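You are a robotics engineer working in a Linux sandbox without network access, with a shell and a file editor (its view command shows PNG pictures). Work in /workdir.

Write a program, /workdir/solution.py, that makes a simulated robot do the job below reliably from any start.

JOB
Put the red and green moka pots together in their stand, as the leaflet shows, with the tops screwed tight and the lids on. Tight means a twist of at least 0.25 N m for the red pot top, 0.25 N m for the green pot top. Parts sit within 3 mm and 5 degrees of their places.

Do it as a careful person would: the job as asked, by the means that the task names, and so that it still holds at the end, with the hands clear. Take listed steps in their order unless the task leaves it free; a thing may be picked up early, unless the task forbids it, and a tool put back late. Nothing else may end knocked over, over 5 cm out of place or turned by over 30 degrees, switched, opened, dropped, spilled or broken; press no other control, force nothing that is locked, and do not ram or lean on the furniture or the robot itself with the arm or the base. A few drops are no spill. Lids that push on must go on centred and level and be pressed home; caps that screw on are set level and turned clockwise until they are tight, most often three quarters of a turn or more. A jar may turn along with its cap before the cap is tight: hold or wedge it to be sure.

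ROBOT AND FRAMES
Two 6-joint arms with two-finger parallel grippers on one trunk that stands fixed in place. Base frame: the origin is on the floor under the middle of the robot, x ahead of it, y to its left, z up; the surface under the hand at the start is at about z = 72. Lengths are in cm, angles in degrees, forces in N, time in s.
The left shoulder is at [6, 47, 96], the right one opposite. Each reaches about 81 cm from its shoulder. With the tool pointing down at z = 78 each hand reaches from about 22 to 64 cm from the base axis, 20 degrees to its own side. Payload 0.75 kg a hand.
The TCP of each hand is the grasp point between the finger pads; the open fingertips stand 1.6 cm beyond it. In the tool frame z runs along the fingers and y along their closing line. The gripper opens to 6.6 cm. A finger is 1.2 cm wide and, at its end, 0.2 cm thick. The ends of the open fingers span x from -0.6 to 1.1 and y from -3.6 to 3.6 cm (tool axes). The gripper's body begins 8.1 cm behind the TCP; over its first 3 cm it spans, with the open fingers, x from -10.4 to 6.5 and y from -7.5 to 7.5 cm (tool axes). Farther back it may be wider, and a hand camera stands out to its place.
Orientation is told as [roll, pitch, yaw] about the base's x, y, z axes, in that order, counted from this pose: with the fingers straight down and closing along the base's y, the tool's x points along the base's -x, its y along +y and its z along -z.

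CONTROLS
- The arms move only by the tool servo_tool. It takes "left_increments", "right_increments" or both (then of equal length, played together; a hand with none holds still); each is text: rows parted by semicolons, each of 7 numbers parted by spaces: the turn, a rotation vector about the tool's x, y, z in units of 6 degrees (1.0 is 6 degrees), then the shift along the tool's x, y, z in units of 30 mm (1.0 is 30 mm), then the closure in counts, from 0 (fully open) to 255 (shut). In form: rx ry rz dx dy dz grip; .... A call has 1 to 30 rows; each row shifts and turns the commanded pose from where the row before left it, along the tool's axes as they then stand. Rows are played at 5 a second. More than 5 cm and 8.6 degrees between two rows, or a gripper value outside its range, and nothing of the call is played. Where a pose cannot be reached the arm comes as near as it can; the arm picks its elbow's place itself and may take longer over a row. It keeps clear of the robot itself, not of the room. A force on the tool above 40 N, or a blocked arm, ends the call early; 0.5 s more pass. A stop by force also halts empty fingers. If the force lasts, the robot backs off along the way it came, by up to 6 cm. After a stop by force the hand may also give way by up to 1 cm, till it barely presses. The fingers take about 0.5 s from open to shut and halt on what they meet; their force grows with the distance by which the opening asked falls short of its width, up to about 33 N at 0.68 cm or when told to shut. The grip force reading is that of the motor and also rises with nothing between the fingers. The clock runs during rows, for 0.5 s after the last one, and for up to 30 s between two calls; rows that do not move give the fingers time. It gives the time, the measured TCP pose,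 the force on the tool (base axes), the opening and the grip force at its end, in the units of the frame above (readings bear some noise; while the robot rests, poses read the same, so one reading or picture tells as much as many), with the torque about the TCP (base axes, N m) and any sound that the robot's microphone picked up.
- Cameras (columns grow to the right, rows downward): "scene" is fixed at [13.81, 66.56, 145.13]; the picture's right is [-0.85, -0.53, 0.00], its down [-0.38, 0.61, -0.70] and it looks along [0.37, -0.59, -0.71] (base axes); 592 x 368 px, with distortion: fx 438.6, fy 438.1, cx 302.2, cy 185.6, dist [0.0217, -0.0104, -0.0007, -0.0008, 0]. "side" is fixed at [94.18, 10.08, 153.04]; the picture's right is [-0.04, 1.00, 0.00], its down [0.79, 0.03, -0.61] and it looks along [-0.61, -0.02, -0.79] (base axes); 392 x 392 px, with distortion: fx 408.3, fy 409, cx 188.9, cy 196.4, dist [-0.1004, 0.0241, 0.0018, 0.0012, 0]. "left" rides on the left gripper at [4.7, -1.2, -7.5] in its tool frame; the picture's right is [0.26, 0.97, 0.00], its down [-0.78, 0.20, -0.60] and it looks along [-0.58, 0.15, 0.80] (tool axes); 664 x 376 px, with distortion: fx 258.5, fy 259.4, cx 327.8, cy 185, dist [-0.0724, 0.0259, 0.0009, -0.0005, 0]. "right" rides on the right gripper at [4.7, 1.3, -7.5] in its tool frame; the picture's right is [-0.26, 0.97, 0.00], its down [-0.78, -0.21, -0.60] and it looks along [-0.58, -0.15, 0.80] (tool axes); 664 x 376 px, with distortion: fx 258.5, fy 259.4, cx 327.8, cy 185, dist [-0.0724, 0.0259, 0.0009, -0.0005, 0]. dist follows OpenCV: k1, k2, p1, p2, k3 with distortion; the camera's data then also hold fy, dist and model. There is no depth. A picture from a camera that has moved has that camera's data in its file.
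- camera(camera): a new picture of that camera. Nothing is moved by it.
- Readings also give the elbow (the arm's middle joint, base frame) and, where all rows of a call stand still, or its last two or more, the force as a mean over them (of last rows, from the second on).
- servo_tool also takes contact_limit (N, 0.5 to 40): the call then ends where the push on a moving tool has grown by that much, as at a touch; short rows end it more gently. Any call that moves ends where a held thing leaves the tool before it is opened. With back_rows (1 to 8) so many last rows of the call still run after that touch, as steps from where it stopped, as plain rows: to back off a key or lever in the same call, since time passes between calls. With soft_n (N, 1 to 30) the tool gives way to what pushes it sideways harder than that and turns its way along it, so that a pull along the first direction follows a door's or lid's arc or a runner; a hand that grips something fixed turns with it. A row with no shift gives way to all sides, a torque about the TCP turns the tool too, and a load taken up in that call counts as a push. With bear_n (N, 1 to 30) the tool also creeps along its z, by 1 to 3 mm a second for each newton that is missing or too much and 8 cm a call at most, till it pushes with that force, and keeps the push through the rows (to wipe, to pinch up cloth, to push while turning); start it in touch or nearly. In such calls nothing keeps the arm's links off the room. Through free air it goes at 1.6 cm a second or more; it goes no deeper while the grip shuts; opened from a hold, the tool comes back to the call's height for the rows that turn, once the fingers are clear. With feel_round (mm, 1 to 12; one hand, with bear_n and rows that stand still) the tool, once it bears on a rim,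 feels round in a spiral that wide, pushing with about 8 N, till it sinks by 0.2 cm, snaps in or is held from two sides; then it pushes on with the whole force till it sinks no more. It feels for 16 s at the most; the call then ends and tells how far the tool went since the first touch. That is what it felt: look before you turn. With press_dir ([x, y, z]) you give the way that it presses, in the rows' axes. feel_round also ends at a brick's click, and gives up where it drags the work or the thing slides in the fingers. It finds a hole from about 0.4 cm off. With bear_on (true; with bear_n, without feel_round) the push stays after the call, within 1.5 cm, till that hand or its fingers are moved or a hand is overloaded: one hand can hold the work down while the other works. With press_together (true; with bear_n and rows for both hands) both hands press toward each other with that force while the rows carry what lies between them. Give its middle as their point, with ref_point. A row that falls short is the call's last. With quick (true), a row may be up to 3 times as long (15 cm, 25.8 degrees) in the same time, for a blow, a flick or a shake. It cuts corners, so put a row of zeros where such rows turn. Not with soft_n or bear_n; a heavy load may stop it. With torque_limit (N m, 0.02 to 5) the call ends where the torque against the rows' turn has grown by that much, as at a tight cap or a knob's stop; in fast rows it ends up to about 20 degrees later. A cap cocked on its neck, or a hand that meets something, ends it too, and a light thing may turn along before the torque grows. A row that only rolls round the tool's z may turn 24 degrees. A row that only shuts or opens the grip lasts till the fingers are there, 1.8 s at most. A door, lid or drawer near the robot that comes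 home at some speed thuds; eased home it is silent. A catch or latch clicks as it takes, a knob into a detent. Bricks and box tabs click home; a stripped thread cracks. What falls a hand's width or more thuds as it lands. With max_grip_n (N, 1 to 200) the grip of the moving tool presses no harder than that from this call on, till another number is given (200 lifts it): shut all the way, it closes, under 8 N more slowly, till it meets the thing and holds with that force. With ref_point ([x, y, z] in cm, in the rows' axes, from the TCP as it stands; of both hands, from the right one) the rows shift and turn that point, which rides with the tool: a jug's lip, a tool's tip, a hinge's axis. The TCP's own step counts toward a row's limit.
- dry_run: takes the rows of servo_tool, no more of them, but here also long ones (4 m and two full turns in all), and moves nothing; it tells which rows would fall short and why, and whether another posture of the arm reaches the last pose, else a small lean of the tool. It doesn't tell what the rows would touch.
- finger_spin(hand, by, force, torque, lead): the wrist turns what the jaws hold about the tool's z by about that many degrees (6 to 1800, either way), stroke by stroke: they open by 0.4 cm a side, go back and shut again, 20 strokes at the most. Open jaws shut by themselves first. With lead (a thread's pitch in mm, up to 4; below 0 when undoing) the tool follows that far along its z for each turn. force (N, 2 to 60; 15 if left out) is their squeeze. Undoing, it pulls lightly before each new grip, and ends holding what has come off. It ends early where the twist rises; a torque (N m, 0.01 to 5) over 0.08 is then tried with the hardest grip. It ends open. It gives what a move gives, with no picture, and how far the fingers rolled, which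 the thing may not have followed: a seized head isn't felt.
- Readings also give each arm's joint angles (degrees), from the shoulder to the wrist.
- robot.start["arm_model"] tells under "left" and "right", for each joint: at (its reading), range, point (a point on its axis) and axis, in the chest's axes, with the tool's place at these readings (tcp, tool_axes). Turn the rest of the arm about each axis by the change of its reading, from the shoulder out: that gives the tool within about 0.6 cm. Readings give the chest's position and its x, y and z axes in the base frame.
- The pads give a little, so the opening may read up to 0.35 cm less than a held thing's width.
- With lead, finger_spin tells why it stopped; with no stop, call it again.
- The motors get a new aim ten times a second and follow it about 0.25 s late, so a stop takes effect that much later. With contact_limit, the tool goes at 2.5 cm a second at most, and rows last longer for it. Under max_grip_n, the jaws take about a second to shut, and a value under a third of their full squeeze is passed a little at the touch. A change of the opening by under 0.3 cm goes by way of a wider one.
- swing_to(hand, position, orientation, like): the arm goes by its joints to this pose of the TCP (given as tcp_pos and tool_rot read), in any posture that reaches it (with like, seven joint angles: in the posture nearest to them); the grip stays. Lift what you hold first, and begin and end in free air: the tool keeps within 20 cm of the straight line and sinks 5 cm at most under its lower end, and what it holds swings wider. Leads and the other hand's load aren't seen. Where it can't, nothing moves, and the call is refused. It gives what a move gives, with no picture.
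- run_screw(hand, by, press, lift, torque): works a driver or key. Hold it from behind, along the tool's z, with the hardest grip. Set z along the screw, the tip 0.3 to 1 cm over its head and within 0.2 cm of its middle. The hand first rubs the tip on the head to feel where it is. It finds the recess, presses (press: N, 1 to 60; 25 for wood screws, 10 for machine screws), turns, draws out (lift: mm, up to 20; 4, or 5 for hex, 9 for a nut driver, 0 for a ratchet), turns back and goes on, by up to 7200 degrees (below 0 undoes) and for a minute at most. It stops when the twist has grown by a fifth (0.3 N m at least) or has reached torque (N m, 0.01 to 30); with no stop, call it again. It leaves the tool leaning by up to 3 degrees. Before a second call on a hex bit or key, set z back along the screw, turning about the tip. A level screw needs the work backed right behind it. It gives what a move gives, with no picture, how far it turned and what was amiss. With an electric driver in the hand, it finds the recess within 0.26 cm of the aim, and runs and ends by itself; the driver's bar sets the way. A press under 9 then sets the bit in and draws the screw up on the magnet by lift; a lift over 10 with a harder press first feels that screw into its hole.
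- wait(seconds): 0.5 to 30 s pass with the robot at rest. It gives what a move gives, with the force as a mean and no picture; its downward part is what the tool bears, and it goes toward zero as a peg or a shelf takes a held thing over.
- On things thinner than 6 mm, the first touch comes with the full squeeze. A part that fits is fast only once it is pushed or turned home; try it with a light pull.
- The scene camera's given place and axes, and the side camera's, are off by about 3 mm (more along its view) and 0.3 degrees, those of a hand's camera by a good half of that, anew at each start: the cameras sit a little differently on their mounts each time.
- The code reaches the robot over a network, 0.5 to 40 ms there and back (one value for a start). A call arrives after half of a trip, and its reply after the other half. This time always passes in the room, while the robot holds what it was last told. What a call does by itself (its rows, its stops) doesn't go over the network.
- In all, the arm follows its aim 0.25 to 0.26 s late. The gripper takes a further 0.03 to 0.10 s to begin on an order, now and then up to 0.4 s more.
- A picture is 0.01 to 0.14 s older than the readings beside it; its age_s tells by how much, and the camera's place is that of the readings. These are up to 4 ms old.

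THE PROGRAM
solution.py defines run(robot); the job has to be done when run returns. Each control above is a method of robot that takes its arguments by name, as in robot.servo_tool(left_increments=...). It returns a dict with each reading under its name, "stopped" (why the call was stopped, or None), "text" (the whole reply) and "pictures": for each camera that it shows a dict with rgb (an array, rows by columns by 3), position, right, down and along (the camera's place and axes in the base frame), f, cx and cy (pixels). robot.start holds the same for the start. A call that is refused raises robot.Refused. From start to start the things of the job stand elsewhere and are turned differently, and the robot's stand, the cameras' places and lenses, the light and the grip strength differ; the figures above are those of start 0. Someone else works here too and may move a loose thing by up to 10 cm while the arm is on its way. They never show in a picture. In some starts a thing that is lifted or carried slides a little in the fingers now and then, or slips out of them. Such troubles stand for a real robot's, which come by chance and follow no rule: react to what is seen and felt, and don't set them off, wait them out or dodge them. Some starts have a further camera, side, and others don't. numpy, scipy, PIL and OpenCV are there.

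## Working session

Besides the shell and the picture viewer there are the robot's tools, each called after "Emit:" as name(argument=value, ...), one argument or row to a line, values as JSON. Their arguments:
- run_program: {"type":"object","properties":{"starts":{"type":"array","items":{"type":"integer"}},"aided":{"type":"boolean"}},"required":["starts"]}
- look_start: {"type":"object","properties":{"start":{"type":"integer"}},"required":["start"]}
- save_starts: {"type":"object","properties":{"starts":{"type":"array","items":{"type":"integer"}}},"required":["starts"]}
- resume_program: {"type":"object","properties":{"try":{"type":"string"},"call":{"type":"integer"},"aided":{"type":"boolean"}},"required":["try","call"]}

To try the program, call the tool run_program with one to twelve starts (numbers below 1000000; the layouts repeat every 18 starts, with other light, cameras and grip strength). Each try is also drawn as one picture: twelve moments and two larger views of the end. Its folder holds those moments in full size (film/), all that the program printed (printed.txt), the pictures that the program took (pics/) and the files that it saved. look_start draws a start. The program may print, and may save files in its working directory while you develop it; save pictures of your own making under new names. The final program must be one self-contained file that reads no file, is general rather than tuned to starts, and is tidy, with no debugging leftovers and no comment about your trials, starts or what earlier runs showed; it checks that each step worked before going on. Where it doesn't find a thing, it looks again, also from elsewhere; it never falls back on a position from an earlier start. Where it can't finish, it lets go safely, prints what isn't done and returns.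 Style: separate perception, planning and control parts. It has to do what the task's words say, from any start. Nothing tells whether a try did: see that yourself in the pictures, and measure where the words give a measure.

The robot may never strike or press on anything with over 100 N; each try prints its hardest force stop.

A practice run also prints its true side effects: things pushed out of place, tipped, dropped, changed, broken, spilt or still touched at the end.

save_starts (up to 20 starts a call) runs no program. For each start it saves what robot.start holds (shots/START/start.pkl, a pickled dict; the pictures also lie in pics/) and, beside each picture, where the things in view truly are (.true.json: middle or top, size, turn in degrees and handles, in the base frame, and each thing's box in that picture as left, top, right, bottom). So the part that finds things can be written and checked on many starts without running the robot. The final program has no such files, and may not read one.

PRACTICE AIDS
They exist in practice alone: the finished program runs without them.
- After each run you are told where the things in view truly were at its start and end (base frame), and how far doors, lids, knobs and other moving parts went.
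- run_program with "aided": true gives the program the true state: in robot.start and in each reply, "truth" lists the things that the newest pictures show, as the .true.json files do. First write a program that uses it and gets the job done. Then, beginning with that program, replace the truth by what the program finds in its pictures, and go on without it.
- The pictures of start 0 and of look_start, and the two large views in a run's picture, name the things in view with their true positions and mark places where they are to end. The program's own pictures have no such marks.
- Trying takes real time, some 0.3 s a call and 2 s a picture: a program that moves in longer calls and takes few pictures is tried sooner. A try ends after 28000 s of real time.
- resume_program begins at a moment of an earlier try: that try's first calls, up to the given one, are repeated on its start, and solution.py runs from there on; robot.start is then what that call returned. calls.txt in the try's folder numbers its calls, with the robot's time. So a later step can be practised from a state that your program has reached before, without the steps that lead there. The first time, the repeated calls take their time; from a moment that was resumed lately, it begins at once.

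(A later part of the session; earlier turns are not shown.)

```bash
cd /workdir; cat src/p_plan.py src/x_arm.py
```

```text
# ======================================================================================
# Planning: what is where, and how the hands get there
# ======================================================================================

OPEN_WIDTH, TIP_DEPTH = 6.6, 1.6
FINGERTIP = np.array([0.0, 0.0, TIP_DEPTH])
PAD = np.array([(x, 0.0, z) for x in np.linspace(-0.6, 0.7, 9) for z in np.linspace(-2.0, TIP_DEPTH, 25)])
LINE_OF_SIGHT = np.array([-0.35, 0.0, 0.94])  # the part of the picture that the fingers leave free
CAMERA_PLACE = np.array([4.7, 0.0, -7.5])
BODY_EDGE = np.array([-10.4, 0.0, -8.1])  # the lowest point of the gripper's body when it leans
EASY_REACH = 56.5  # from the shoulder, for a hand that points straight down

# Aim ahead of the board's middle and toward the arm's own side; the hand's height; then in
# degrees its yaw from the arm's heading, its lean and its sideways tilt.
SURVEY = [(0, 16, 24, 0, -28, 0), (6, 16, 20, 55, -10, 12), (-4, 16, 24, 115, -15, 0),
          (-8, 4, 21, 60, -15, -15), (0, 0, 26, 0, -20, -10), (0, -14, 25, 0, -5, 0),
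          (10, -4, 19, 15, 12, 15), (-6, 0, 20, -45, -5, 15), (-4, 14, 25, -120, -10, 10),
          (4, 16, 22, -60, -15, -15), (14, 16, 19, 0, 15, -12)]
SURVEY_SHIFTS = np.array([(0.0, 0.0, 0.0), (-4.0, 5.0, -1.0), (3.0, -5.0, 2.0)])  # for looking again

# The lean in degrees that counts as one unit of trouble, and the trouble of setting a part down on the way.
EASY_LEAN = {"boiler": 12, "funnel": 14, "gasket": 11, "plate": 14, "top": 12, "lid": 16}
RELAY_COST = {"boiler": 4, "funnel": 12, "gasket": 3, "plate": 4, "top": 4, "lid": 3}

# How far from its seat, sideways and in height, a part may seem to be and still count as seated.
SEATING_PLAY = {"boiler": (0.8, 0.35), "funnel": (0.8, 0.45), "gasket": (0.35, 0.35),
                "plate": (0.4, 0.6), "top": (0.8, 0.6), "lid": (0.6, 0.35)}
POCKET_PLAY = 0.35  # the same for a pot and the middle of its pocket


def cost_of(option):
    return option[0]


def hand_points(opening):
    """Points on the outside of the fingers, the gripper's body and its camera, in the tool frame."""
    depths = (-6.0, -3.7, TIP_DEPTH)
    points = []
    for z in np.linspace(-6.0, TIP_DEPTH, 11):
        front, back, thick = (np.interp(z, depths, v) for v in ((-3.5, -2.9, -0.6), (1.9, 1.9, 0.9), (4, 2.6, 0.3)))
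        points += [(x, sign * (opening / 2 + y), z) for x in np.linspace(front, back, 4)
                   for y in (0, thick) for sign in (1, -1)]
    points += [(x, y, -8.1) for x in np.linspace(-10.4, 6.5, 10) for y in np.linspace(-7.5, 7.5, 9)]
    points += [(x, y, -6.8) for x in (3.0, 5.0, 7.0) for y in np.linspace(-3.5, 3.5, 5)]
    return np.array(points)


def hull_points(shape):
    """Points round a part, in its own frame."""
    points = Outline.rings([(shape.radius, 0.0), (shape.radius, shape.rings[0][1]), (0.8, shape.height)], 0.8).points
    if shape.kind == "top":
        points = np.vstack([points, [(shape.radius + HANDLE_LENGTH, 0, z) for z in (2.0, shape.height)]])
    return points


def open_width(width):
    """How wide the fingers open beside a thing of this width."""
    return min(OPEN_WIDTH, width + 1.5)


def look_height(shape):
    """How far over its grip on a part the hand stops to look at it."""
    return max(3.5, shape.overlap + 2.0)


def hand_pose(shape, foot, yaw, lean):
    """Where the hand is when it holds the part that stands upright at `foot`."""
    axes = hand_axes(yaw, lean)
    pad = PAD @ axes.T
    height = shape.tip_height - pad[:, 2].min()
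    touching = np.abs(pad[:, 2] + height - shape.held_height) < 0.2
    return Pose(foot + at_height(-pad[touching].mean(0), height), axes)


class Obstacles:
    """Upright cylinders, each as x, y, radius and the height of its top."""

    def __init__(self, cylinders):
        self.cylinders = np.array(cylinders, float).reshape(-1, 4)

    def clearance(self, points):
        x, y, radius, top = self.cylinders[self.cylinders[:, 3] > points[:, 2].min() - 4].T
        gaps = np.maximum(np.hypot(points[:, :1] - x, points[:, 1:2] - y) - radius, points[:, 2:] - top)
        return gaps.min(initial=4.0)

    def headroom(self, points, aside):
        """How far the points are above whatever is under them or within `aside`."""
        x, y, radius, top = self.cylinders.T
        near = np.hypot(points[:, :1] - x, points[:, 1:2] - y) < radius + aside
        return (points[:, 2:] - top)[near].min(initial=np.inf)


class Bench:
    """What is known about the things."""

    def __init__(self, board, stand, parts):
        self.board, self.stand, self.parts, self.placed = board, stand, parts, set()
        self.floor = board.pose.point[2]

    def stack(self, size):
        """The parts of a pot that are in their places, from the bottom up."""
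        return [self.parts[SHAPES[kind, size]] for kind in KINDS if SHAPES[kind, size] in self.placed]

    def loose(self):
        """The parts that aren't in their places yet, in the leaflet's order."""
        return [self.parts[SHAPES[kind, size]] for kind in KINDS for size in SIZES
                if SHAPES[kind, size] not in self.placed]

    def is_due(self, part):
        """Whether a part is the next one of its pot."""
        return KINDS.index(part.shape.kind) == len(self.stack(part.shape.size))

    def doubt(self, size):
        """Has the uppermost part of a pot looked at again. A top stays: it has caught on its boiler."""
        self.placed -= {part.shape for part in self.stack(size)[-1:] if part.shape.kind != "top"}

    def base(self, size):
        """The thing that the next part of a pot goes onto."""
        return ([self.stand] + self.stack(size))[-1]

    def pocket(self, size):
        return self.stand.pose.to_world([POCKETS[size][0], 0, 0])

    def axis(self, size):
        return self.base(size).pose.point if self.stack(size) else self.pocket(size)

    def seat(self, shape):
        return at_height(self.axis(shape.size), self.floor + shape.seat)

    def align_stack(self, size, point):
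        """Moves a pot to where it was seen, and with it the stand if its pocket is elsewhere."""
        miss = at_height(point - self.pocket(size), 0.0)
        if norm(miss) > POCKET_PLAY:
            self.move_stand(self.stand.pose.shifted(miss))
        for part in self.stack(size):
            part.pose = upright(at_height(point, part.pose.point[2]), part.pose.yaw)

    def move_stand(self, pose):
        """Moves the stand, and with it the pots if their pockets are then elsewhere."""
        turned = pose.yaw - self.stand.pose.yaw
        self.stand.pose = upright(at_height(pose.point, self.floor), pose.yaw)
        for shape in self.placed:
            part, pocket = self.parts[shape], self.pocket(shape.size)
            if norm((part.pose.point - pocket)[:2]) > POCKET_PLAY:
                part.pose = upright(at_height(pocket, part.pose.point[2]), part.pose.yaw + turned)

    def settle(self, part):
        """Counts a part as placed if it sits right on its seat. Tells whether it does."""
        shape, seat, middle = part.shape, self.seat(part.shape), part.middle
        misses = norm((middle - seat)[:2]), abs(part.pose.point[2] - seat[2])
        if np.greater(misses, SEATING_PLAY[shape.kind]).any() or part.pose.tilt > rad(4.5):
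            return False
        part.pose = upright(seat, part.pose.yaw)
        self.placed.add(shape)
        self.align_stack(shape.size, middle)
        return True

    def obstacles(self, without=()):
        cylinders = []

        def add(pose, places, radius, height):
            cylinders.extend((x, y, radius, z + height) for x, y, z in pose.to_world(np.array(places, float)))

        add(self.board.pose, HOLDERS, HOLDER_RADIUS, HOLDER_HEIGHT)
        add(self.board.pose, [np.add(rail, (0, y, 0)) for rail in RAILS for y in (-2, 0, 2)], 1.4, RAIL_HEIGHT)
        if self.stand not in without:
            add(self.stand.pose, [(x, y, 0) for x in np.linspace(-9.3, 9.3, 11) for y in (-3, 0, 3)], 1.45, STAND_SIZE[2])
        for shape, part in self.parts.items():
            if part not in without:
                add(part.pose, [(0, 0, 0)], shape.radius, shape.height)
                if shape.kind == "top":
                    add(part.pose, [(shape.radius + x, 0, 0) for x in (0.7, 1.7, 2.7)], 0.7, shape.height - 0.4)
        return Obstacles(cylinders)

    def free_spots(self, part):
        """Places on the board where a part can be set down."""
        obstacles = self.obstacles([part])
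        room = part.shape.radius + (HANDLE_LENGTH + 0.7 if part.shape.kind == "top" else 1.5)
        x, y, radius, _ = obstacles.cylinders.T
        spots = self.board.pose.to_world([(x, y, 0.0) for x in range(-22, 23, 2) for y in range(-12, 13, 2)])
        return [spot for spot in spots if (np.hypot(spot[0] - x, spot[1] - y) - radius).min() > room]


@dataclass
class Move:
    """How one hand takes a part and sets it down."""
    cost: float
    side: str
    lean: float
    pick_yaw: float
    place_yaw: float
    spot: np.ndarray = None  # where it is set down on the way, if it can't go straight to its seat


@dataclass
class Hold:
    """A part in a hand."""
    part: Thing
    move: Move
    grasp: Pose     # of the part, in the tool frame
    opening: float  # of the fingers
    view: View      # shows what the hand and the part hide from the camera

    def hand_pose(self, foot, yaw):
        """Where the hand is, with this yaw, when the part stands upright at `foot`."""
        return upright(foot, yaw - hand_yaw(self.grasp.axes.T)) @ self.grasp.inverse


class Planner:
    def __init__(self, chains, bench):
        self.chains, self.bench = chains, bench

    def best_yaw(self, side, shape, foot, lean, obstacles, handle=None):
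        """The cost and the yaw of the best way to have the hand at a part that stands at `foot`."""
        chain, points, best = self.chains[side], hand_points(open_width(shape.held_width)), (np.inf, 0.0)
        for offset in sorted(range(-140, 141, 10), key=abs):
            yaw = chain.heading(foot) + rad(offset)
            cost = (offset / 90) ** 2 * (1 + (lean / rad(15)) ** 2)
            if handle is not None:
                askew = abs(wrap(2 * (yaw - handle))) / 2
                cost += (askew / rad(35)) ** 2 if askew < rad(45) else np.inf
            if cost >= best[0]:
                continue
            pose = hand_pose(shape, foot, yaw, lean)
            slack = min(chain.slack(pose), chain.slack(pose.shifted(UP * 10)) + 0.5)
            if slack > 1.3 and pose.to_world(BODY_EDGE)[2] > self.bench.floor + 1.0:
                clearance = obstacles.clearance(pose.to_world(points))
                if clearance > 0.2:
                    cost += 0.6 * max(0.0, 3.0 - slack) ** 2 + 3.0 * max(0.0, 1.3 - clearance) ** 2
                    best = min(best, (cost, yaw))
        return best

    def direct_move(self, part, start, end):
        """The best move of a part from the pose `start` to the point `end` by one hand."""
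        shape, bench = part.shape, self.bench
        obstacles = bench.obstacles([part, *bench.stack(shape.size)])
        handle = start.yaw if shape.kind == "top" and start is part.pose else None
        best = Move(np.inf, "", 0.0, 0.0, 0.0)
        for lean in range(0, 46, 3):
            for side in self.chains:
                cost = (lean / EASY_LEAN[shape.kind]) ** 2
                if cost < best.cost:
                    pick, pick_yaw = self.best_yaw(side, shape, start.point, rad(lean), obstacles, handle)
                    place, place_yaw = self.best_yaw(side, shape, end, rad(lean), obstacles)
                    if cost + pick + place < best.cost:
                        best = Move(cost + pick + place, side, rad(lean), pick_yaw, place_yaw)
        return best

    def lean_cost(self, shape, start, end):
        """A quick guess at the cost of a direct move, from the distances alone."""
        distance = min(max(norm((point - chain.shoulder)[:2]) for point in (start, end))
                       for chain in self.chains.values())
        return (deg(math.asin(np.clip((distance - EASY_REACH) / 20, 0, 1))) / EASY_LEAN[shape.kind]) ** 2

    def move(self, part):
        """The next move that brings a part toward its seat, or None."""
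        shape, seat = part.shape, self.bench.seat(part.shape)
        best, extra = self.direct_move(part, part.pose, seat), RELAY_COST[shape.kind]
        if best.cost > extra:
            spots = sorted(self.bench.free_spots(part), key=lambda spot: self.lean_cost(shape, part.pose.point, spot)
                           + self.lean_cost(shape, spot, seat))
            for spot in spots[:12]:
                first = self.direct_move(part, part.pose, spot)
                cost = extra + first.cost + self.direct_move(part, upright(spot), seat).cost
                if cost < best.cost:
                    best = replace(first, cost=cost, spot=spot)
        return best if np.isfinite(best.cost) else None

    def holding_yaw(self, hold, foot):
        """The hand's yaw for setting the held part down at `foot`, or None if it can't."""
        obstacles = self.bench.obstacles([hold.part, *self.bench.stack(hold.part.shape.size)])
        cost, yaw = self.best_yaw(hold.move.side, hold.part.shape, foot, hold.move.lean, obstacles)
        return yaw if np.isfinite(cost) else None

    def seating_yaw(self, hold):
        """The hand's yaw for setting the held part in its place, or None if it has to go elsewhere first."""
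        if hold.move.spot is None and self.bench.is_due(hold.part):
            return self.holding_yaw(hold, self.bench.seat(hold.part.shape))
        return None

    def resting_place(self, hold):
        """A spot on the board for the held part and the hand's yaw there, or None."""
        wanted = hold.part.pose.point if hold.move.spot is None else hold.move.spot
        for spot in sorted(self.bench.free_spots(hold.part), key=lambda spot: norm((spot - wanted)[:2])):
            if (yaw := self.holding_yaw(hold, spot)) is not None:
                return spot, yaw
        return None

    def screwing_side(self, point):
        """The arm whose shoulder is nearest to a point, and how far that is."""
        distance, side = min((norm((point - chain.shoulder)[:2]), side) for side, chain in self.chains.items())
        return side, distance

    def screwing_grip(self, side, top):
        """The grip on a top, clear of its handle, from which the hand can roll farthest."""
        chain = self.chains[side]
        heading = chain.heading(top.pose.point)
        rolls = [wrap(top.pose.yaw + rad(half + askew) - heading) for half in (0, 180) for askew in range(-28, 29, 4)]
        point = top.pose.point + UP * (COLLAR_HEIGHT + 0.4 + TIP_DEPTH)
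        return Pose(point, hand_axes(heading + max(roll for roll in rolls if roll < ROLL_RANGE)))

    def handle_turn(self, top):
        """How far a pot must turn clockwise for its handle to point as in the leaflet."""
< truncated lines 304-345 >
..., poses, points, without=()):
        """How high the TCP must be in these poses for these points of the tool frame to clear the things."""
        swept = np.vstack([Pose(at_height(pose.point, 0.0), pose.axes).to_world(points) for pose in poses])
        return 2.0 - min(self.bench.obstacles(without).headroom(swept, 1.5), swept[:, 2].min() - self.bench.floor)

    def raised(self, pose, points, without=()):
        return Pose(at_height(pose.point, max(pose.point[2], self.safe_height([pose], points, without))), pose.axes)

    def route(self, side, start, goal, points, without=()):
        """Poses that take these points of the tool frame up, over the things and down to `goal`."""
        chain = self.chains[side]
        way = [start] + chain.line(start, goal, 1.5)
        height = self.safe_height(way, points, without)
        if norm((goal.point - start.point)[:2]) > 10:  # someone may have put a tall part in the way
            tallest = max([part.shape.height for part in self.bench.loose()], default=0.0)
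            height = max(height, self.bench.floor + tallest + 1.5 - min((points @ pose.axes[2]).min() for pose in way))
        up, over = (Pose(at_height(pose.point, max(pose.point[2], height)), pose.axes) for pose in (start, goal))
        near = Pose(at_height(goal.point, min(goal.point[2] + 2.0, over.point[2])), goal.axes)
        legs = ((start, up, 2.0), (up, over, 3.0), (over, near, 2.0), (near, goal, 0.7))
        return [pose for leg in legs for pose in chain.line(*leg)]

    def peek_poses(self, side, goal, points, view, target, without):
        """A pose on either side of `goal` from which the camera sees the target past what the hand holds."""
        chain, edges = self.chains[side], target.pose.to_world(target.outline.points)

        def option(back, aside):
            shift = aside * goal.axes[:, 1] - back * level(hand_yaw(goal.axes))
            pose = chain.drawn_in(self.raised(goal.shifted(shift), points, without), 1.0)
            seen = view.sees(view.tool.to_world(pose.to_local(edges))).mean()
            return 0.03 * norm(pose.point - goal.point) - seen, pose

        best = [min((option(back, sign * aside) for back in (-3, -1.5, 0, 1.5) for aside in (0, 5, 6.5, 8)), key=cost_of)
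                for sign in (1, -1)]
        return [pose for _, pose in sorted(best, key=cost_of)]


def viewpoint(chain, aim, height, yaw, lean, tilt=0.0):
    """A pose from which the camera sees `aim`, drawn in toward the shoulder as far as needed."""
    mirror = np.sign(chain.shoulder[1])
    axes = hand_axes(chain.heading(aim) + mirror * rad(yaw), rad(lean)) @ turn([mirror * rad(tilt), 0, 0])
    sight, camera = axes @ LINE_OF_SIGHT, axes @ CAMERA_PLACE
    return chain.drawn_in(Pose(aim - camera + sight * (height + camera[2]) / sight[2], axes), 2.5)


def survey_poses(chain, middle):
    mirror = np.sign(chain.shoulder[1])
    return [viewpoint(chain, middle + [ahead, mirror * aside, 0], *rest) for ahead, aside, *rest in SURVEY]


def search_poses(chain, middle, view):
    """A few poses from which the camera, hindered as it is in `view`, sees all round a point."""
    area = middle + np.array([(x, y, 0) for x in range(-12, 13, 2) for y in range(-12, 13, 2) if math.hypot(x, y) < 13])
    aims = [middle] + [middle + 7.0 * level(angle) for angle in rad([0, 90, 180, 270])]
    options = [viewpoint(chain, aim, 20.0, yaw, lean)
               for aim in aims for yaw in range(-120, 121, 40) for lean in (-20, -5, 10)]
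    rays = [pose.to_world(CAMERA_PLACE) - area for pose in options]
    merits = np.array([view.sees(view.tool.to_world(pose.to_local(area))) * (ray[:, 2] / norm(ray, axis=1)) ** 3
                       for pose, ray in zip(options, rays)])
    wanted, poses = np.ones(len(area)), []
    for _ in range(4):
        best = np.argmax(merits @ wanted)
        wanted, merits[best] = wanted * (1 - 0.8 * merits[best]), 0.0
        poses.append(options[best])
    return sorted(poses, key=chain.roll)


def parking_pose(chain):
    return Pose(chain.shoulder + [24.0, 0.0, 4.0], hand_axes(0.0))


# ======================================================================================
# Control: one arm
# ======================================================================================

ROW_SHIFT, ROW_TURN = 3.0, rad(6.0)
SHOULDER = 1
SINKING_LEAD = rad(0.45)       # what the shoulder's command must be ahead for it to sink
RISING_LEAD = rad(-0.036)      # the same for rising, for each cm of reach
COMPLIANCE = rad(1 / np.array([300, 250, 450, 100, 200, np.inf]))  # of each joint, for each N cm
FREE_PUSH, TOUCH_PUSH = 4.0, 7.2  # N that a sinking hand reads in free air, and when it has met something


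class Arm:
    """Moves one hand in the calibrated frame and takes its pictures."""

    def __init__(self, robot, readings, side):
        self.robot, self.readings, self.side = robot, readings, side
        chest = Pose(np.array(readings["chest position"]), nearest_rotation(np.array(readings["chest axes"]).T))
        self.chain = Chain(readings["arm_model"][side], chest)
        self.calibration = Calibration(self.chain)
        self.closure = 0
        self.forget_command()

    def read(self, name):
        return self.readings[f"{self.side}_{name}"]

    @property
    def read_pose(self):
        axes = Rotation.from_euler("xyz", self.read("tool_rot"), degrees=True).as_matrix() @ TOOL_DOWN
        return Pose(np.array(self.read("tcp_pos")), axes)

    @property
    def joints(self):
        """The joints' readings, refined by the finer reading of the tool's pose."""
        joints = rad(np.array(self.read("joint angles"))[MOVING_JOINTS])
        pose, jacobian, _ = self.chain.state(joints)
        weight = np.r_[[rad(0.03) / 0.01] * 3, [1.0] * 3]
        rows = np.vstack([jacobian * weight[:, None], np.eye(6)])
        wanted = np.r_[pose.error_to(self.read_pose) * weight, np.zeros(6)]
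        return joints + np.linalg.lstsq(rows, wanted, rcond=None)[0]

    @property
    def pose(self):
        return self.calibration.tool(self.joints)

    @property
    def opening(self):
        return self.read("grip_width")

    @property
    def push(self):
        """The upward force on the tool, with the joints' friction in it."""
        return self.read("contact_force")[2]

    @property
    def steady_push(self):
        """The push on a hand at rest, less the friction that then shows along the stretched arm."""
        return np.dot(self.read("contact_force"), UP - 0.28 * level(self.chain.heading(self.pose.point)))

    @property
    def twist(self):
        """The torque against a clockwise roll, with the joints' friction in it."""
        return self.read("moment")[2]

    def look(self):
        return self.view(self.robot.camera(camera=self.side)["pictures"][self.side])

    def view(self, picture):
        view = HandView(picture, self.side, self.joints, self.read_pose, self.opening)
        self.calibration.place(view)
        return view

    def play(self, commands, **options):
        """Plays a list of joint commands, a row or more each. Returns why it stopped, if it did."""
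        rows, last = [], self.chain.pose(self.command)
        for joints in commands:
            pose = self.chain.pose(joints)
            shift, spin = pose.point - last.point, turn_of(last.axes.T @ pose.axes)
            count = max(1, math.ceil(norm(shift) / 4.5), math.ceil(deg(norm(spin)) / 8.0))
            for i in range(count):
                local = shift @ last.axes @ turn(spin * i / count)
                numbers = np.r_[spin / ROW_TURN, local / ROW_SHIFT] / count
                rows.append(" ".join(f"{n:.5f}" for n in numbers))
            last = pose
        stopped = self.send(rows, **options)
        if not stopped:
            self.command = commands[-1]
        return stopped

    def send(self, rows, **options):
        for first in range(0, len(rows), 30):
            increments = "; ".join(f"{row} {self.closure}" for row in rows[first:first + 30])
            reply = self.robot.servo_tool(**{f"{self.side}_increments": increments}, **options)
            self.readings.update(reply)
            if reply["stopped"]:
                self.forget_command()
                return reply["stopped"]
        return None

    def forget_command(self):
        self.command, self.command_known = self.joints, False

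    def shoulder_lead(self, joints, sinking):
        wrist = self.chain.wrist(self.chain.pose(joints))
        return SINKING_LEAD if sinking else RISING_LEAD * norm((wrist - self.chain.shoulder)[:2])

    def follow(self, poses, fine=False, rest=0, **options):
        """Goes through the poses, with the shoulder's friction made up for.

        With `fine`, the trim that the other joints have been given stays.
        """
        offsets, last = self.calibration.offsets, self.joints
        trim, commands = self.command - last, []
        for pose in poses:
            joints = self.chain.solve(pose, last + offsets) - offsets
            change = joints[SHOULDER] - last[SHOULDER]
            if abs(change) > rad(0.1):
                lead = self.shoulder_lead(joints, change > 0)
                if abs(lead - trim[SHOULDER]) > rad(0.6) or not fine:
                    trim[SHOULDER] = lead
                    if not commands:
                        commands.append(last + trim)
            if not fine:
                trim[np.arange(6) != SHOULDER] *= 0.5
            commands.append(joints + trim)
            last = joints
        before = self.joints
        stopped = self.play(commands + commands[-1:] * rest, **options)
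        travel = (self.joints - before)[SHOULDER]
        if not (stopped or self.command_known) and abs(travel) > rad(1.0):
            self.command, self.command_known = self.joints, True
            self.command[SHOULDER] += trim[SHOULDER]
        return stopped

    def move(self, pose, step=3.0, **options):
        """Goes straight to `pose`, `step` cm a row, rolling the way that the wrist's range allows."""
        return self.follow(self.chain.line(self.pose, pose, step), **options)

    def error(self, goal, tip):
        """How far the point `tip` of the tool frame, and the tool's axes, are from `goal`."""
        pose = self.pose
        return np.r_[goal.to_world(tip) - pose.to_world(tip), pose.error_to(goal)[3:]]

    def nudge(self, error, tip, sink=0.0, gain=0.6):
        """One small step against the error, sideways and in angle, and `sink` cm down."""
        pose, jacobian, _ = self.chain.state(self.joints + self.calibration.offsets)
        jacobian[:3] += np.cross(jacobian[3:].T, pose.axes @ tip).T
        step = np.linalg.solve(jacobian, [0, 0, -sink, 0, 0, 0])
        weight = 1 / np.r_[0.04, 0.04, 0.4, rad([0.6, 0.6, 0.6])]
        rows = np.vstack([jacobian * weight[:, None], np.diag(1 / rad([1.0, 0.01, 1.0, 1.0, 1.0, 1.0]))])
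        wanted = np.r_[error * [1, 1, 0, 1, 1, 1] * weight, np.zeros(6)]
        return self.play([self.command + step + gain * np.linalg.lstsq(rows, wanted, rcond=None)[0]])

    def settle(self, goal, tip=(0, 0, 0), within=0.06, angle=rad(0.8), tries=10):
        """Brings the point `tip` of the tool frame over or under where `goal` has it."""
        for attempt in range(tries + 1):
            error = self.error(goal, tip)
            if norm(error[:2]) < within and norm(error[3:]) < angle:
                return True
            if attempt == tries or self.nudge(error, tip):
                return False

    def sink(self, goal, tip=(0, 0, 0), within=0.1, step=0.25):
        """Sinks to `goal` in small steps, keeping in line, unless it meets something first.

        Returns the height that is left.
        """
        waited = 0
        for count in range(80):
            error = self.error(goal, tip)
            if -error[2] < 0.08 or (count and self.push > TOUCH_PUSH):
                break
            waited = waited + 1 if norm(error[:2]) > within and waited < 3 else 0
            if self.nudge(error, tip, 0.0 if waited else min(step, max(-error[2] * 0.7, 0.1))):
                break
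        return -self.error(goal, tip)[2]

    def rise(self, height, tip=(0, 0, 0), step=0.5):
        """Rises in small steps, keeping in line."""
        goal, command = self.pose.shifted(UP * height), self.command.copy()
        command[SHOULDER] = self.joints[SHOULDER] + 0.8 * self.shoulder_lead(self.joints, False)
        stopped = self.play([command])
        for _ in range(30):
            error = self.error(goal, tip)
            if stopped or error[2] < 0.1:
                break
            stopped = self.nudge(error, tip, -step)
        return stopped

    def bear(self, force, below=0.0):
        """Adds about this force to what the hand bears on a point so far below its TCP."""
        jacobian = self.chain.state(self.joints)[1]
        return self.play([self.command + COMPLIANCE * (np.r_[force, np.cross(force, UP * below)] @ jacobian)])

    def press(self, force):
        """Presses straight down with about this force, until the hand is relaxed or stopped."""
        for _ in range(8):
            missing = min(force + FREE_PUSH - self.steady_push, 9.0)
            if missing < 1.5 or self.bear(-0.75 * missing * UP):
                return

    def still_presses(self):
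        """Whether a press has lasted. An overload between two calls ends it and resets the command."""
        if self.steady_push < TOUCH_PUSH:
            self.forget_command()
        return self.steady_push >= TOUCH_PUSH

    def relax(self):
        """Stops pressing on whatever the hand touches."""
        if self.steady_push > 18.0:
            self.play([self.command + (self.joints - self.command) / 4])
            self.still_presses()
        return self.play([self.joints])

    @property
    def roll_angle(self):
        """How far the hand is rolled counter-clockwise from the middle of its range."""
        return self.chain.roll(self.pose)

    @property
    def roll_room(self):
        """How far the hand can still roll clockwise."""
        return self.roll_angle + ROLL_RANGE

    def roll(self, angle, rest=0, **options):
        """Rolls the hand clockwise, if the angle is above zero."""
        if angle <= 0:
            return None
        clockwise = np.r_[np.zeros(5), np.sign(self.chain.axes[-1] @ self.chain.tool.axes[:, 2])]
        steps = np.linspace(0, angle, math.ceil(angle / rad(7.9)) + 1)[1:]
        commands = [self.command + clockwise * step for step in steps]
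        return self.play(commands + commands[-1:] * rest, **options)

    def rest(self, rows):
        return self.play([self.command] * rows)

    def aim_opening(self, width):
        """Sets the opening that the fingers take with the next move."""
        self.closure = int(np.clip(round(255 * (1 - width / OPEN_WIDTH)), 0, 255))

    def set_opening(self, width, force=200):
        self.aim_opening(width)
        return self.play([self.command], max_grip_n=force)
```

```bash
cd /workdir; sed -n 296,350p src/p_plan.py
```

```text
        chain = self.chains[side]
        heading = chain.heading(top.pose.point)
        rolls = [wrap(top.pose.yaw + rad(half + askew) - heading) for half in (0, 180) for askew in range(-28, 29, 4)]
        point = top.pose.point + UP * (COLLAR_HEIGHT + 0.4 + TIP_DEPTH)
        return Pose(point, hand_axes(heading + max(roll for roll in rolls if roll < ROLL_RANGE)))

    def handle_turn(self, top):
        """How far a pot must turn clockwise for its handle to point as in the leaflet."""
        angle = (top.pose.yaw - self.bench.stand.pose.yaw - np.pi) % (2 * np.pi)
        return angle if abs(wrap(angle)) > rad(10) else 0.0

    def stand_shift(self, home):
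        """The shift of the empty stand that brings it within easy reach, keeping it near `home`."""
        bench = self.bench
        obstacles = bench.obstacles([bench.stand])
        edge = bench.stand.pose.to_world(Outline.rectangle(*STAND_SIZE[:2], -1.0, 1.0).points)
        room = min(0.8, obstacles.clearance(edge) - 0.1)

        def cost(shift):
            distances = [self.screwing_side(bench.axis(size) + shift)[1] for size in SIZES]
            moves = [min(self.lean_cost(part.shape, part.pose.point, bench.axis(part.shape.size) + shift),
                         RELAY_COST[part.shape.kind] + 1) for part in bench.loose()]
            astray = min(norm(shift), norm((bench.stand.pose.point + shift - home)[:2]))
            return (sum(2 * max(0.0, distance - EASY_REACH) ** 2 for distance in distances) + 0.5 * sum(moves)
                    + 2.0 * shift.any() + 0.2 * norm(shift) + 20 * max(0.0, astray - 4.0))

        ticks = np.arange(-10, 10.1, 0.5)
        for shift in sorted((np.array([x, y, 0.0]) for x in ticks for y in ticks), key=cost):
            if all(obstacles.clearance(edge + shift * share) >= room for share in np.linspace(0, 1, 8)):
                return shift
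        return np.zeros(3)

    def stand_grip(self, shift):
        """The side, pose and width of a pinch on the wall of one of the stand's pockets, or None."""
        stand, obstacles, options = self.bench.stand.pose, self.bench.obstacles([self.bench.stand]), []
        for along, radius in POCKETS.values():
            for outward, extent in (((0, 1, 0), STAND_SIZE[1] / 2), ((0, -1, 0), STAND_SIZE[1] / 2),
                                    ((np.sign(along), 0, 0), STAND_SIZE[0] / 2 - abs(along))):
                wall = stand.to_world(np.multiply(outward, (radius + extent) / 2) + [along, 0, POCKET_FLOOR + 0.25])
                for (side, chain), flip in itertools.product(self.chains.items(), (1, -1)):
                    axes = hand_axes(bearing(stand.axes @ outward) + flip * np.pi / 2)
                    poses = [Pose(wall + UP * TIP_DEPTH + shift * share, axes) for share in (0, 0.5, 1)]
                    clearance = min(obstacles.clearance(pose.to_world(hand_points(3.5))) for pose in poses)
                    slack = min(chain.slack(pose.shifted(UP * 8)) for pose in poses)
                    if clearance > 0.5 and slack > 1.0 and abs(chain.roll(poses[0])) < rad(150):
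                        cost = 0.3 * abs(chain.roll(poses[0])) - min(clearance, 2) - 0.3 * min(slack, 5)
                        options.append((cost, side, poses[0], extent - radius))
        return min(options, key=cost_of)[1:] if options else None

    def safe_height(self, poses, points, without=()):
        """How high the TCP must be in these poses for these points of the tool frame to clear the things."""
        swept = np.vstack([Pose(at_height(pose.point, 0.0), pose.axes).to_world(points) for pose in poses])
        return 2.0 - min(self.bench.obstacles(without).headroom(swept, 1.5), swept[:, 2].min() - self.bench.floor)

    def raised(self, pose, points, without=()):
```

```bash
cd /workdir; cat src/y_job.py
```

```text
# ======================================================================================
# Control: the job
# ======================================================================================

MOST_STEPS, MOST_SETBACKS, MOST_STROKES = 90, 6, 9  # in the whole job, in one step and on one top
DROP_HEIGHT = 0.8  # a funnel is let go this far over its seat, where the fingers still clear the boiler
RUNNING_STROKES = 3  # more than the whole thread takes
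RUNNING_PRESS, TIGHTENING_PRESS = 11.0, 20.0  # N on a top; they keep the boiler from turning along
MOST_PUSH = 30.0  # N as read; the push grows as the pot rolls along the pocket's wall
WEDGE_ROLL = rad(45)  # only within this roll do the fingers hold against a push across the arm
WEDGES = {0: 10.0, 4: 3.0, 8: 3.0}  # at these steps of the tightening, N more against the pocket's wall
SEATED_TWIST, MOST_TWIST = 0.12, 0.62  # N m
TIGHT_TWISTS = (0.42, 0.385, 0.35)  # N m with the wrist's friction, asked for in turn; a weak grip can't give the first


class Setback(Exception):
    """A step didn't work. `lost` is the thing that has to be looked for, if there is one."""

    def __init__(self, text, lost=None):
        super().__init__(text)
        self.lost = lost


class Impasse(Exception):
    """The job can't be finished."""


class Job:
    def __init__(self, robot):
        self.readings = dict(robot.start)
        self.arms = {side: Arm(robot, self.readings, side) for side in ("left", "right")}
        self.arm = self.arms["right"]  # the one that is out over the board
        self.bench = self.planner = self.hold = self.stand_home = None
        self.drags, self.tight, self.screwed, self.inspected = 0, set(), set(), False

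    # ---------------------------------------------------------------------------- moving

    def hand_and_load(self):
        """Points round the hand and what it holds, in the tool frame, and the things that it holds."""
        points = hand_points(self.arm.opening)
        if self.hold is None:
            return points, []
        return np.vstack([points, self.hold.grasp.to_world(hull_points(self.hold.part.shape))]), [self.hold.part]

    def check_move(self, stopped):
        hold, arm = self.hold, self.arm
        if hold and abs(arm.opening - hold.opening) > 0.45:
            hold.part.pose = arm.pose @ hold.grasp
            arm.rest(4)
            hold.opening = arm.opening
            if arm.opening < 0.15:
                self.hold = None
                arm.aim_opening(1.5)
            raise Setback(f"the {hold.part} slipped in the fingers", hold.part)
        if stopped:
            raise Setback(f"the {arm.side} arm was stopped: {stopped}")

    def travel(self, goal):
        arm = self.arm
        if self.planner is None:
            poses = arm.chain.line(arm.pose, goal, 4.0)
        else:
            poses = self.planner.route(arm.side, arm.pose, goal, *self.hand_and_load())
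        self.check_move(arm.follow(poses, rest=1))

    def park(self):
        self.travel(parking_pose(self.arm.chain))

    def use(self, side):
        if side != self.arm.side:
            self.park()
            self.arm = self.arms[side]
        return self.arm

    def look_from(self, pose):
        if self.planner is not None:
            pose = self.arm.chain.drawn_in(self.planner.raised(pose, *self.hand_and_load()), 1.0)
        self.travel(pose)
        return self.arm.look()

    def look_past_load(self, pose=None):
        view = self.arm.look() if pose is None else self.look_from(pose)
        if self.hold:
            view.hide((view.tool @ self.hold.grasp).to_world(hull_points(self.hold.part.shape)))
        return view

    # --------------------------------------------------------------------------- finding

    def look_over_board(self, middle):
        sides = [self.arm.side] + [side for side in self.arms if side != self.arm.side and not self.hold]
        return [self.look_past_load(pose) for side in sides for pose in survey_poses(self.use(side).chain, middle)]

    def first_survey(self):
        """Calibrates the arms and finds the board, the stand and the parts."""
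        glimpse = glimpse_board([self.arms[name].view(picture) if name in self.arms else View(picture)
                                 for name, picture in self.readings["pictures"].items()])
        middle = np.array([45.0, 0.0, BOARD_HEIGHT]) if glimpse is None else glimpse.point
        calibrations = {side: arm.calibration for side, arm in self.arms.items()}
        self.use("left")
        views = []
        for shift in SURVEY_SHIFTS:
            views += self.look_over_board(middle + shift)
            information = calibrate(views, calibrations)
            board = find_board(views)
            stand = board and find_stand(views, board.pose)
            if stand is None:
                continue
            board.pose.point[2], middle = stand.pose.point[2], board.pose.point
            parts = find_parts(views, board.pose, list(SHAPES.values()))
            if len(parts) == len(SHAPES):
                refine(views, calibrations, information, [stand, *parts.values()])
                board.pose.point[2] = stand.pose.point[2]
                self.bench, self.stand_home = Bench(board, stand, parts), stand.pose.point
                self.planner = Planner({side: arm.chain for side, arm in self.arms.items()}, self.bench)
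                return
        raise Impasse("not all the things were found")

    def locate(self, thing, views, near=None):
        """Updates the place of a thing from the views. Tells whether it showed in them."""
        bench, board = self.bench, self.bench.board.pose
        if thing is bench.stand:
            uppermost = [bench.base(size) for size in SIZES]
            found = find_loaded_stand(views, board, thing.pose, uppermost) if bench.placed else find_stand(views, board)
            if found:
                bench.move_stand(found.pose)
            return found is not None
        alike = [part for part in bench.loose() if part.shape.kind == thing.shape.kind
                 and (part is thing or near is None or norm((part.pose.point - near)[:2]) < 12.0)]
        others = [part for part in bench.parts.values() if part not in alike]
        found = find_parts(views, board, [part.shape for part in alike], others, RESTING_HEIGHTS, near)
        seated = replace(thing, pose=upright(bench.seat(thing.shape), thing.pose.yaw))
        if thing.shape not in found and norm((thing.pose.point - seated.pose.point)[:2]) < 3.0:
            if shows(views, board, seated):
                found[thing.shape] = seated
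        if thing.shape in found:
            for shape, part in found.items():
                bench.parts[shape].pose = part.pose
        return thing.shape in found

    def search(self, thing, nearby):
        """Looks for a thing that isn't where it was: `nearby` first, then all over the board."""
        if nearby:
            point = at_height(thing.pose.point, self.bench.floor)
            poses = search_poses(self.arm.chain, point, self.look_past_load())
            if self.locate(thing, [self.look_past_load(pose) for pose in poses], point):
                return
        for shift in SURVEY_SHIFTS[:2]:
            if self.locate(thing, self.look_over_board(self.bench.board.pose.point + shift)):
                return
        raise Impasse(f"the {thing} can't be found")

    def measure_stand(self, view):
        """Updates the stand's place. Tells whether it showed there, or None if it is hardly in view."""
        stand = self.bench.stand
        for shape in self.bench.placed:
            view.hide(self.bench.parts[shape].pose.to_world(hull_points(shape)))
        if view.sees(stand.pose.to_world(stand.outline.points)).mean() < 0.12:
            return None
        pose = measure(view, stand)
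        if pose is not None:
            self.bench.move_stand(pose)
        return pose is not None

    def check_stand(self, view):
        if self.measure_stand(view) is False:
            raise Setback("the stand isn't where it was", self.bench.stand)

    def measure_base(self, view, size):
        """Updates the place of the thing that the next part of a pot goes onto. Tells whether it showed."""
        base = self.bench.base(size)
        if base is self.bench.stand:
            return bool(self.measure_stand(view))
        pose = measure(view, base)
        if pose is not None:
            self.bench.align_stack(size, replace(base, pose=pose).middle)
        return pose is not None

    def measure_hold(self, view):
        """Updates how the part sits in the hand, and leaves it out of the view. Tells whether it showed."""
        part = self.hold.part
        part.pose = view.tool @ self.hold.grasp
        pose = measure(view, part, span=0.6, rise=0.3, tilt=0.03)
        if pose is not None:
            part.pose, self.hold.grasp = pose, view.tool.inverse @ pose
        view.hide(part.pose.to_world(hull_points(part.shape)))
        return pose is not None

    # ------------------------------------------------------------------ picking and placing

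    def close_on(self, goal, depth, width, squeeze, thing):
        """Lowers the open fingers `depth` deep beside a thing, to `goal`, and grips it."""
        arm = self.arm
        room = np.clip((arm.opening - width) / 4, 0.1, 0.2)
        self.check_move(arm.move(goal.shifted(UP * (depth + 0.9)), 0.7, fine=True))
        arm.settle(goal, FINGERTIP, within=0.7 * room)
        if arm.sink(goal, FINGERTIP, within=room, step=0.4) > 0.35:
            arm.rise(depth)
            raise Setback(f"the fingers met something on their way to the {thing}")
        arm.set_opening(0.0, squeeze)
        if abs(arm.opening - width) > 0.45:
            self.open_and_rise(depth)
            raise Setback(f"the fingers missed the {thing}", thing)

    def open_and_rise(self, depth):
        self.hold = None
        self.arm.relax()
        self.arm.set_opening(open_width(self.arm.opening + 0.1))
        self.arm.rise(depth + 0.3, FINGERTIP)

    def pick(self, part):
        """Takes a part, unless it turns out to sit in its place."""
        shape, move = part.shape, self.planner.move(part)
        if move is None:
            raise Impasse(f"no hand can bring the {part} to its place")
        arm = self.use(move.side)
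        arm.aim_opening(open_width(shape.held_width))
        self.travel(hand_pose(shape, part.pose.point + UP * look_height(shape), move.pick_yaw, move.lean))
        pose = measure(arm.look(), part, tilt=0.02, askew=shape.kind == "lid")
        if pose is None:
            raise Setback(f"the {part} isn't where it was", part)
        part.pose = pose
        if self.bench.settle(part):
            return
        foot = pose.to_world([0, 0, shape.held_height]) - UP * shape.held_height
        self.close_on(hand_pose(shape, foot, move.pick_yaw, move.lean), shape.overlap, shape.held_width,
                      shape.squeeze, part)
        self.hold = Hold(part, move, arm.pose.inverse @ pose, arm.opening, arm.look())
        self.measure_hold(self.hold.view)
        self.check_move(arm.rise(HOLDER_HEIGHT + 0.2 if shape.kind == "funnel" else 0.7, self.hold.grasp.point))

    def put(self):
        yaw = self.planner.seating_yaw(self.hold)
        if yaw is None:
            self.put_aside()
        else:
            self.put_in_place(yaw)

    def lower(self, foot, yaw, entry, depth):
        """Lowers the held part toward `foot` and `depth` beyond. Returns how high over it it ends."""
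        hold, shape = self.hold, self.hold.part.shape
        goal = hold.hand_pose(foot, yaw)
        fitting = hold.grasp.to_world([0, 0, shape.height if shape.kind == "funnel" else 0.0])
        self.travel(goal.shifted(UP * (entry + 1.1)))
        self.arm.settle(goal, fitting)
        gap = self.arm.sink(goal.shifted(-UP * depth), fitting) - depth
        self.check_move(None)
        hold.part.pose = self.arm.pose @ hold.grasp
        return gap

    def let_go(self):
        """Lets go of the held part and measures where it then lies."""
        part, arm = self.hold.part, self.arm
        self.open_and_rise(part.shape.overlap)
        self.check_move(arm.move(arm.pose.shifted(UP * 2.5), 1.0, fine=True, rest=1))
        pose = measure(arm.look(), part, rise=0.3, tilt=0.05, askew=part.shape.kind == "lid")
        if pose is None:
            raise Setback(f"the {part} didn't stay where it was put", part)
        part.pose = pose

    def put_aside(self):
        """Sets the held part down on a free spot of the board."""
        hold = self.hold
        place = self.planner.resting_place(hold)
        if place is None:
            raise Impasse(f"there is no room to set the {hold.part} down")
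        spot, yaw = place
        slide = hold.part.shape.overlap + 0.5  # the most that the part can have slid down
        held = self.measure_hold(self.look_from(hold.hand_pose(spot + UP * (slide + 2.0), yaw)))
        self.lower(spot, yaw, 0.3 if held else slide, 0.6)
        hold.part.pose = upright(at_height(hold.part.pose.point, spot[2]), hold.part.pose.yaw)
        self.let_go()

    def line_up(self, yaw):
        """Measures the held part and the thing that it goes onto, in one picture."""
        hold, bench = self.hold, self.bench
        shape, base = hold.part.shape, bench.base(hold.part.shape.size)
        points, load = self.hand_and_load()
        above = self.planner.raised(hold.hand_pose(bench.seat(shape), yaw), points, load)
        for pose in self.planner.peek_poses(self.arm.side, above, points, hold.view, base, load):
            self.travel(pose)
            view = self.arm.look()
            held = self.measure_hold(view)
            if held and self.measure_base(view, shape.size):
                return
        if held:
            raise Setback(f"the {base} isn't where it was", bench.stand)
        raise Setback(f"the {hold.part} isn't in the hand as it was", hold.part)

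    def put_in_place(self, yaw):
        hold, arm, bench = self.hold, self.arm, self.bench
        part, shape = hold.part, hold.part.shape
        self.line_up(yaw)
        drop = DROP_HEIGHT * (shape.kind == "funnel")
        gap = self.lower(bench.seat(shape) + UP * drop, yaw, shape.entry - drop, 0.0 if drop else 0.6)
        if gap > 0.2 + shape.entry / 4:
            arm.rise(shape.entry, hold.grasp.point)
            raise Setback(f"the {part} didn't go in")
        if drop or gap < -0.45:  # no touch has told that the pot is under it
            self.check_stand(self.look_past_load())
        part.pose = Pose(at_height(part.pose.point, bench.seat(shape)[2]), part.pose.axes)
        if shape.kind in ("gasket", "plate", "lid"):
            arm.press(8.0)
        self.let_go()
        if not bench.settle(part):
            raise Setback(f"the {part} doesn't sit right")

    def drag_stand(self, shift):
        """Slides the stand by a pinch on the wall of an empty pocket."""
        stand, grip = self.bench.stand, self.planner.stand_grip(shift)
        if grip is None:
            self.drags += 1
            return
        side, goal, width = grip
        local = stand.pose.inverse @ goal
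        arm = self.use(side)
        arm.aim_opening(open_width(width))
        self.check_stand(self.look_from(goal.shifted(UP * 7.0)))
        self.close_on(stand.pose @ local, 0.7, width, 20, stand)
        self.drags += 1
        start = arm.pose
        for share in (0.5, 1.0):
            if arm.move(start.shifted(shift * share), 0.5, fine=True):
                break
        self.bench.move_stand(stand.pose.shifted(at_height(arm.pose.point - start.point, 0.0)))
        self.open_and_rise(0.7)
        self.check_stand(self.look_from(arm.pose.shifted(UP * 6.0)))

    # -------------------------------------------------------------------------- screwing

    def look_at_top(self, top):
        """Measures where a top sits on its boiler, and where its handle points."""
        shape, arm = top.shape, self.use(self.planner.screwing_side(top.pose.point)[0])
        arm.aim_opening(OPEN_WIDTH)
        view = self.look_from(self.planner.screwing_grip(arm.side, top).shifted(UP * shape.height))
        pose = measure(view, top, rise=0.3, tilt=0.02)
        if pose is None:
            raise Setback(f"the {top} isn't where it was", top)
        middle = replace(top, pose=pose).middle
        top.pose = upright(at_height(middle, pose.point[2]), handle_yaw([view], shape, middle - UP * shape.height))
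        self.bench.align_stack(shape.size, middle)

    def run_down(self):
        """Turns the gripped top as far as the wrist allows. Tells whether it began to resist."""
        self.arm.press(RUNNING_PRESS)
        return bool(self.arm.roll(self.arm.roll_room, torque_limit=SEATED_TWIST))

    def tighten(self, twist):
        """Turns the gripped top on, with its boiler wedged in the pocket. Tells whether it bore that twist."""
        arm, twists = self.arm, []
        if arm.roll(arm.roll_angle - WEDGE_ROLL):
            return False
        arm.press(TIGHTENING_PRESS)
        start, across = arm.pose.point, level(arm.chain.heading(arm.pose.point) + np.pi / 2)
        across *= math.copysign(1.0, across @ (self.stand_home - self.bench.stand.pose.point))
        for step in range(round((arm.roll_angle + WEDGE_ROLL) / rad(7))):
            if step in WEDGES and arm.bear(WEDGES[step] * across, below=7.0):
                break
            if arm.push > MOST_PUSH and arm.bear((arm.push - MOST_PUSH + 3.0) * UP):
                break
            if not arm.still_presses() or arm.roll(rad(7), rest=3) or not arm.still_presses():
                break
            if norm((arm.pose.point - start)[:2]) > 0.8:
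                break
            twists.append(arm.twist)
            if (step >= 6 and np.mean(twists[-3:]) > twist) or (step >= 1 and min(twists[-2:]) > MOST_TWIST):
                return True
        return False

    def screw(self, top):
        """Screws a top tight, stroke by stroke, and then turns the pot so that its handle points the right way."""
        shape, depth = top.shape, top.shape.height - COLLAR_HEIGHT
        twists = itertools.chain(TIGHT_TWISTS, itertools.repeat(TIGHT_TWISTS[-1]))
        for stroke in range(MOST_STROKES):
            self.look_at_top(top)
            if shape in self.tight and not self.planner.handle_turn(top):
                break
            arm = self.arm
            self.close_on(self.planner.screwing_grip(arm.side, top), depth - 0.4, shape.held_width - 0.25, 200, top)
            grasp = arm.pose.inverse @ top.pose
            if shape not in self.tight and (stroke >= RUNNING_STROKES or self.run_down()):
                if arm.roll_angle > WEDGE_ROLL / 2 and self.tighten(next(twists)):
                    self.tight.add(shape)
            if shape in self.tight:
                arm.relax()
                arm.roll(min(self.planner.handle_turn(replace(top, pose=arm.pose @ grasp)), arm.roll_room))
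            top.pose = upright(top.pose.point, (arm.pose @ grasp).yaw)
            self.open_and_rise(depth)
        self.screwed.add(shape)

    # ----------------------------------------------------------------------- the whole job

    def step(self):
        """Does the next thing that has to be done. Returns False when nothing is left."""
        bench = self.bench
        tops = [bench.parts[shape] for shape in bench.placed - self.screwed if shape.kind == "top"]
        if self.hold:
            self.put()
        elif tops:
            self.screw(tops[0])
        elif not bench.placed and self.drags < 2 and (shift := self.planner.stand_shift(self.stand_home)).any():
            self.drag_stand(shift)
        elif bench.loose():
            self.pick(bench.loose()[0])
        elif not self.inspected:
            self.inspected = True
            for size in SIZES:
                bench.doubt(size)
        else:
            return False
        return True

    def recover(self, setback, count):
        """Gets ready to try again after the `count`th setback in a step."""
        if self.hold and setback.lost is self.hold.part:
            self.put_aside()
        elif setback.lost:
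            self.search(self.bench.stand if setback.lost.shape in self.bench.placed else setback.lost, count != 3)
        if self.hold and count % 2 == 0:
            self.bench.doubt(self.hold.part.shape.size)

    def work(self):
        self.first_survey()
        counts, pending = collections.Counter(), None
        for _ in range(MOST_STEPS):
            try:
                if pending:
                    self.recover(*pending)
                    pending = None
                if not self.step():
                    return
            except Setback as setback:
                print(f"Setback: {setback}")
                progress = len(self.bench.placed) + len(self.screwed)
                counts[progress] += 1
                pending = setback, counts[progress]
                if counts[progress] > MOST_SETBACKS:
                    raise Impasse(str(setback)) from setback
        raise Impasse("the job makes no progress")

    def free_hand(self):
        if self.hold:
            self.put_aside()

    def left_undone(self):
        """What isn't done yet, in words."""
        placed = self.bench.placed if self.bench else set()
        return ([f"the {shape} isn't in its place" for shape in SHAPES.values() if shape not in placed]
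                + [f"the {shape} isn't tight" for shape in placed - self.tight if shape.kind == "top"])


def run(robot):
    job = Job(robot)
    for task in (job.work, job.free_hand, job.park):
        try:
            task()
        except (Impasse, Setback, robot.Refused) as error:
            print(f"Stopped: {error}")
    undone = job.left_undone()
    print("Not done: " + "; ".join(undone) if undone else "Both pots are put together.")
```

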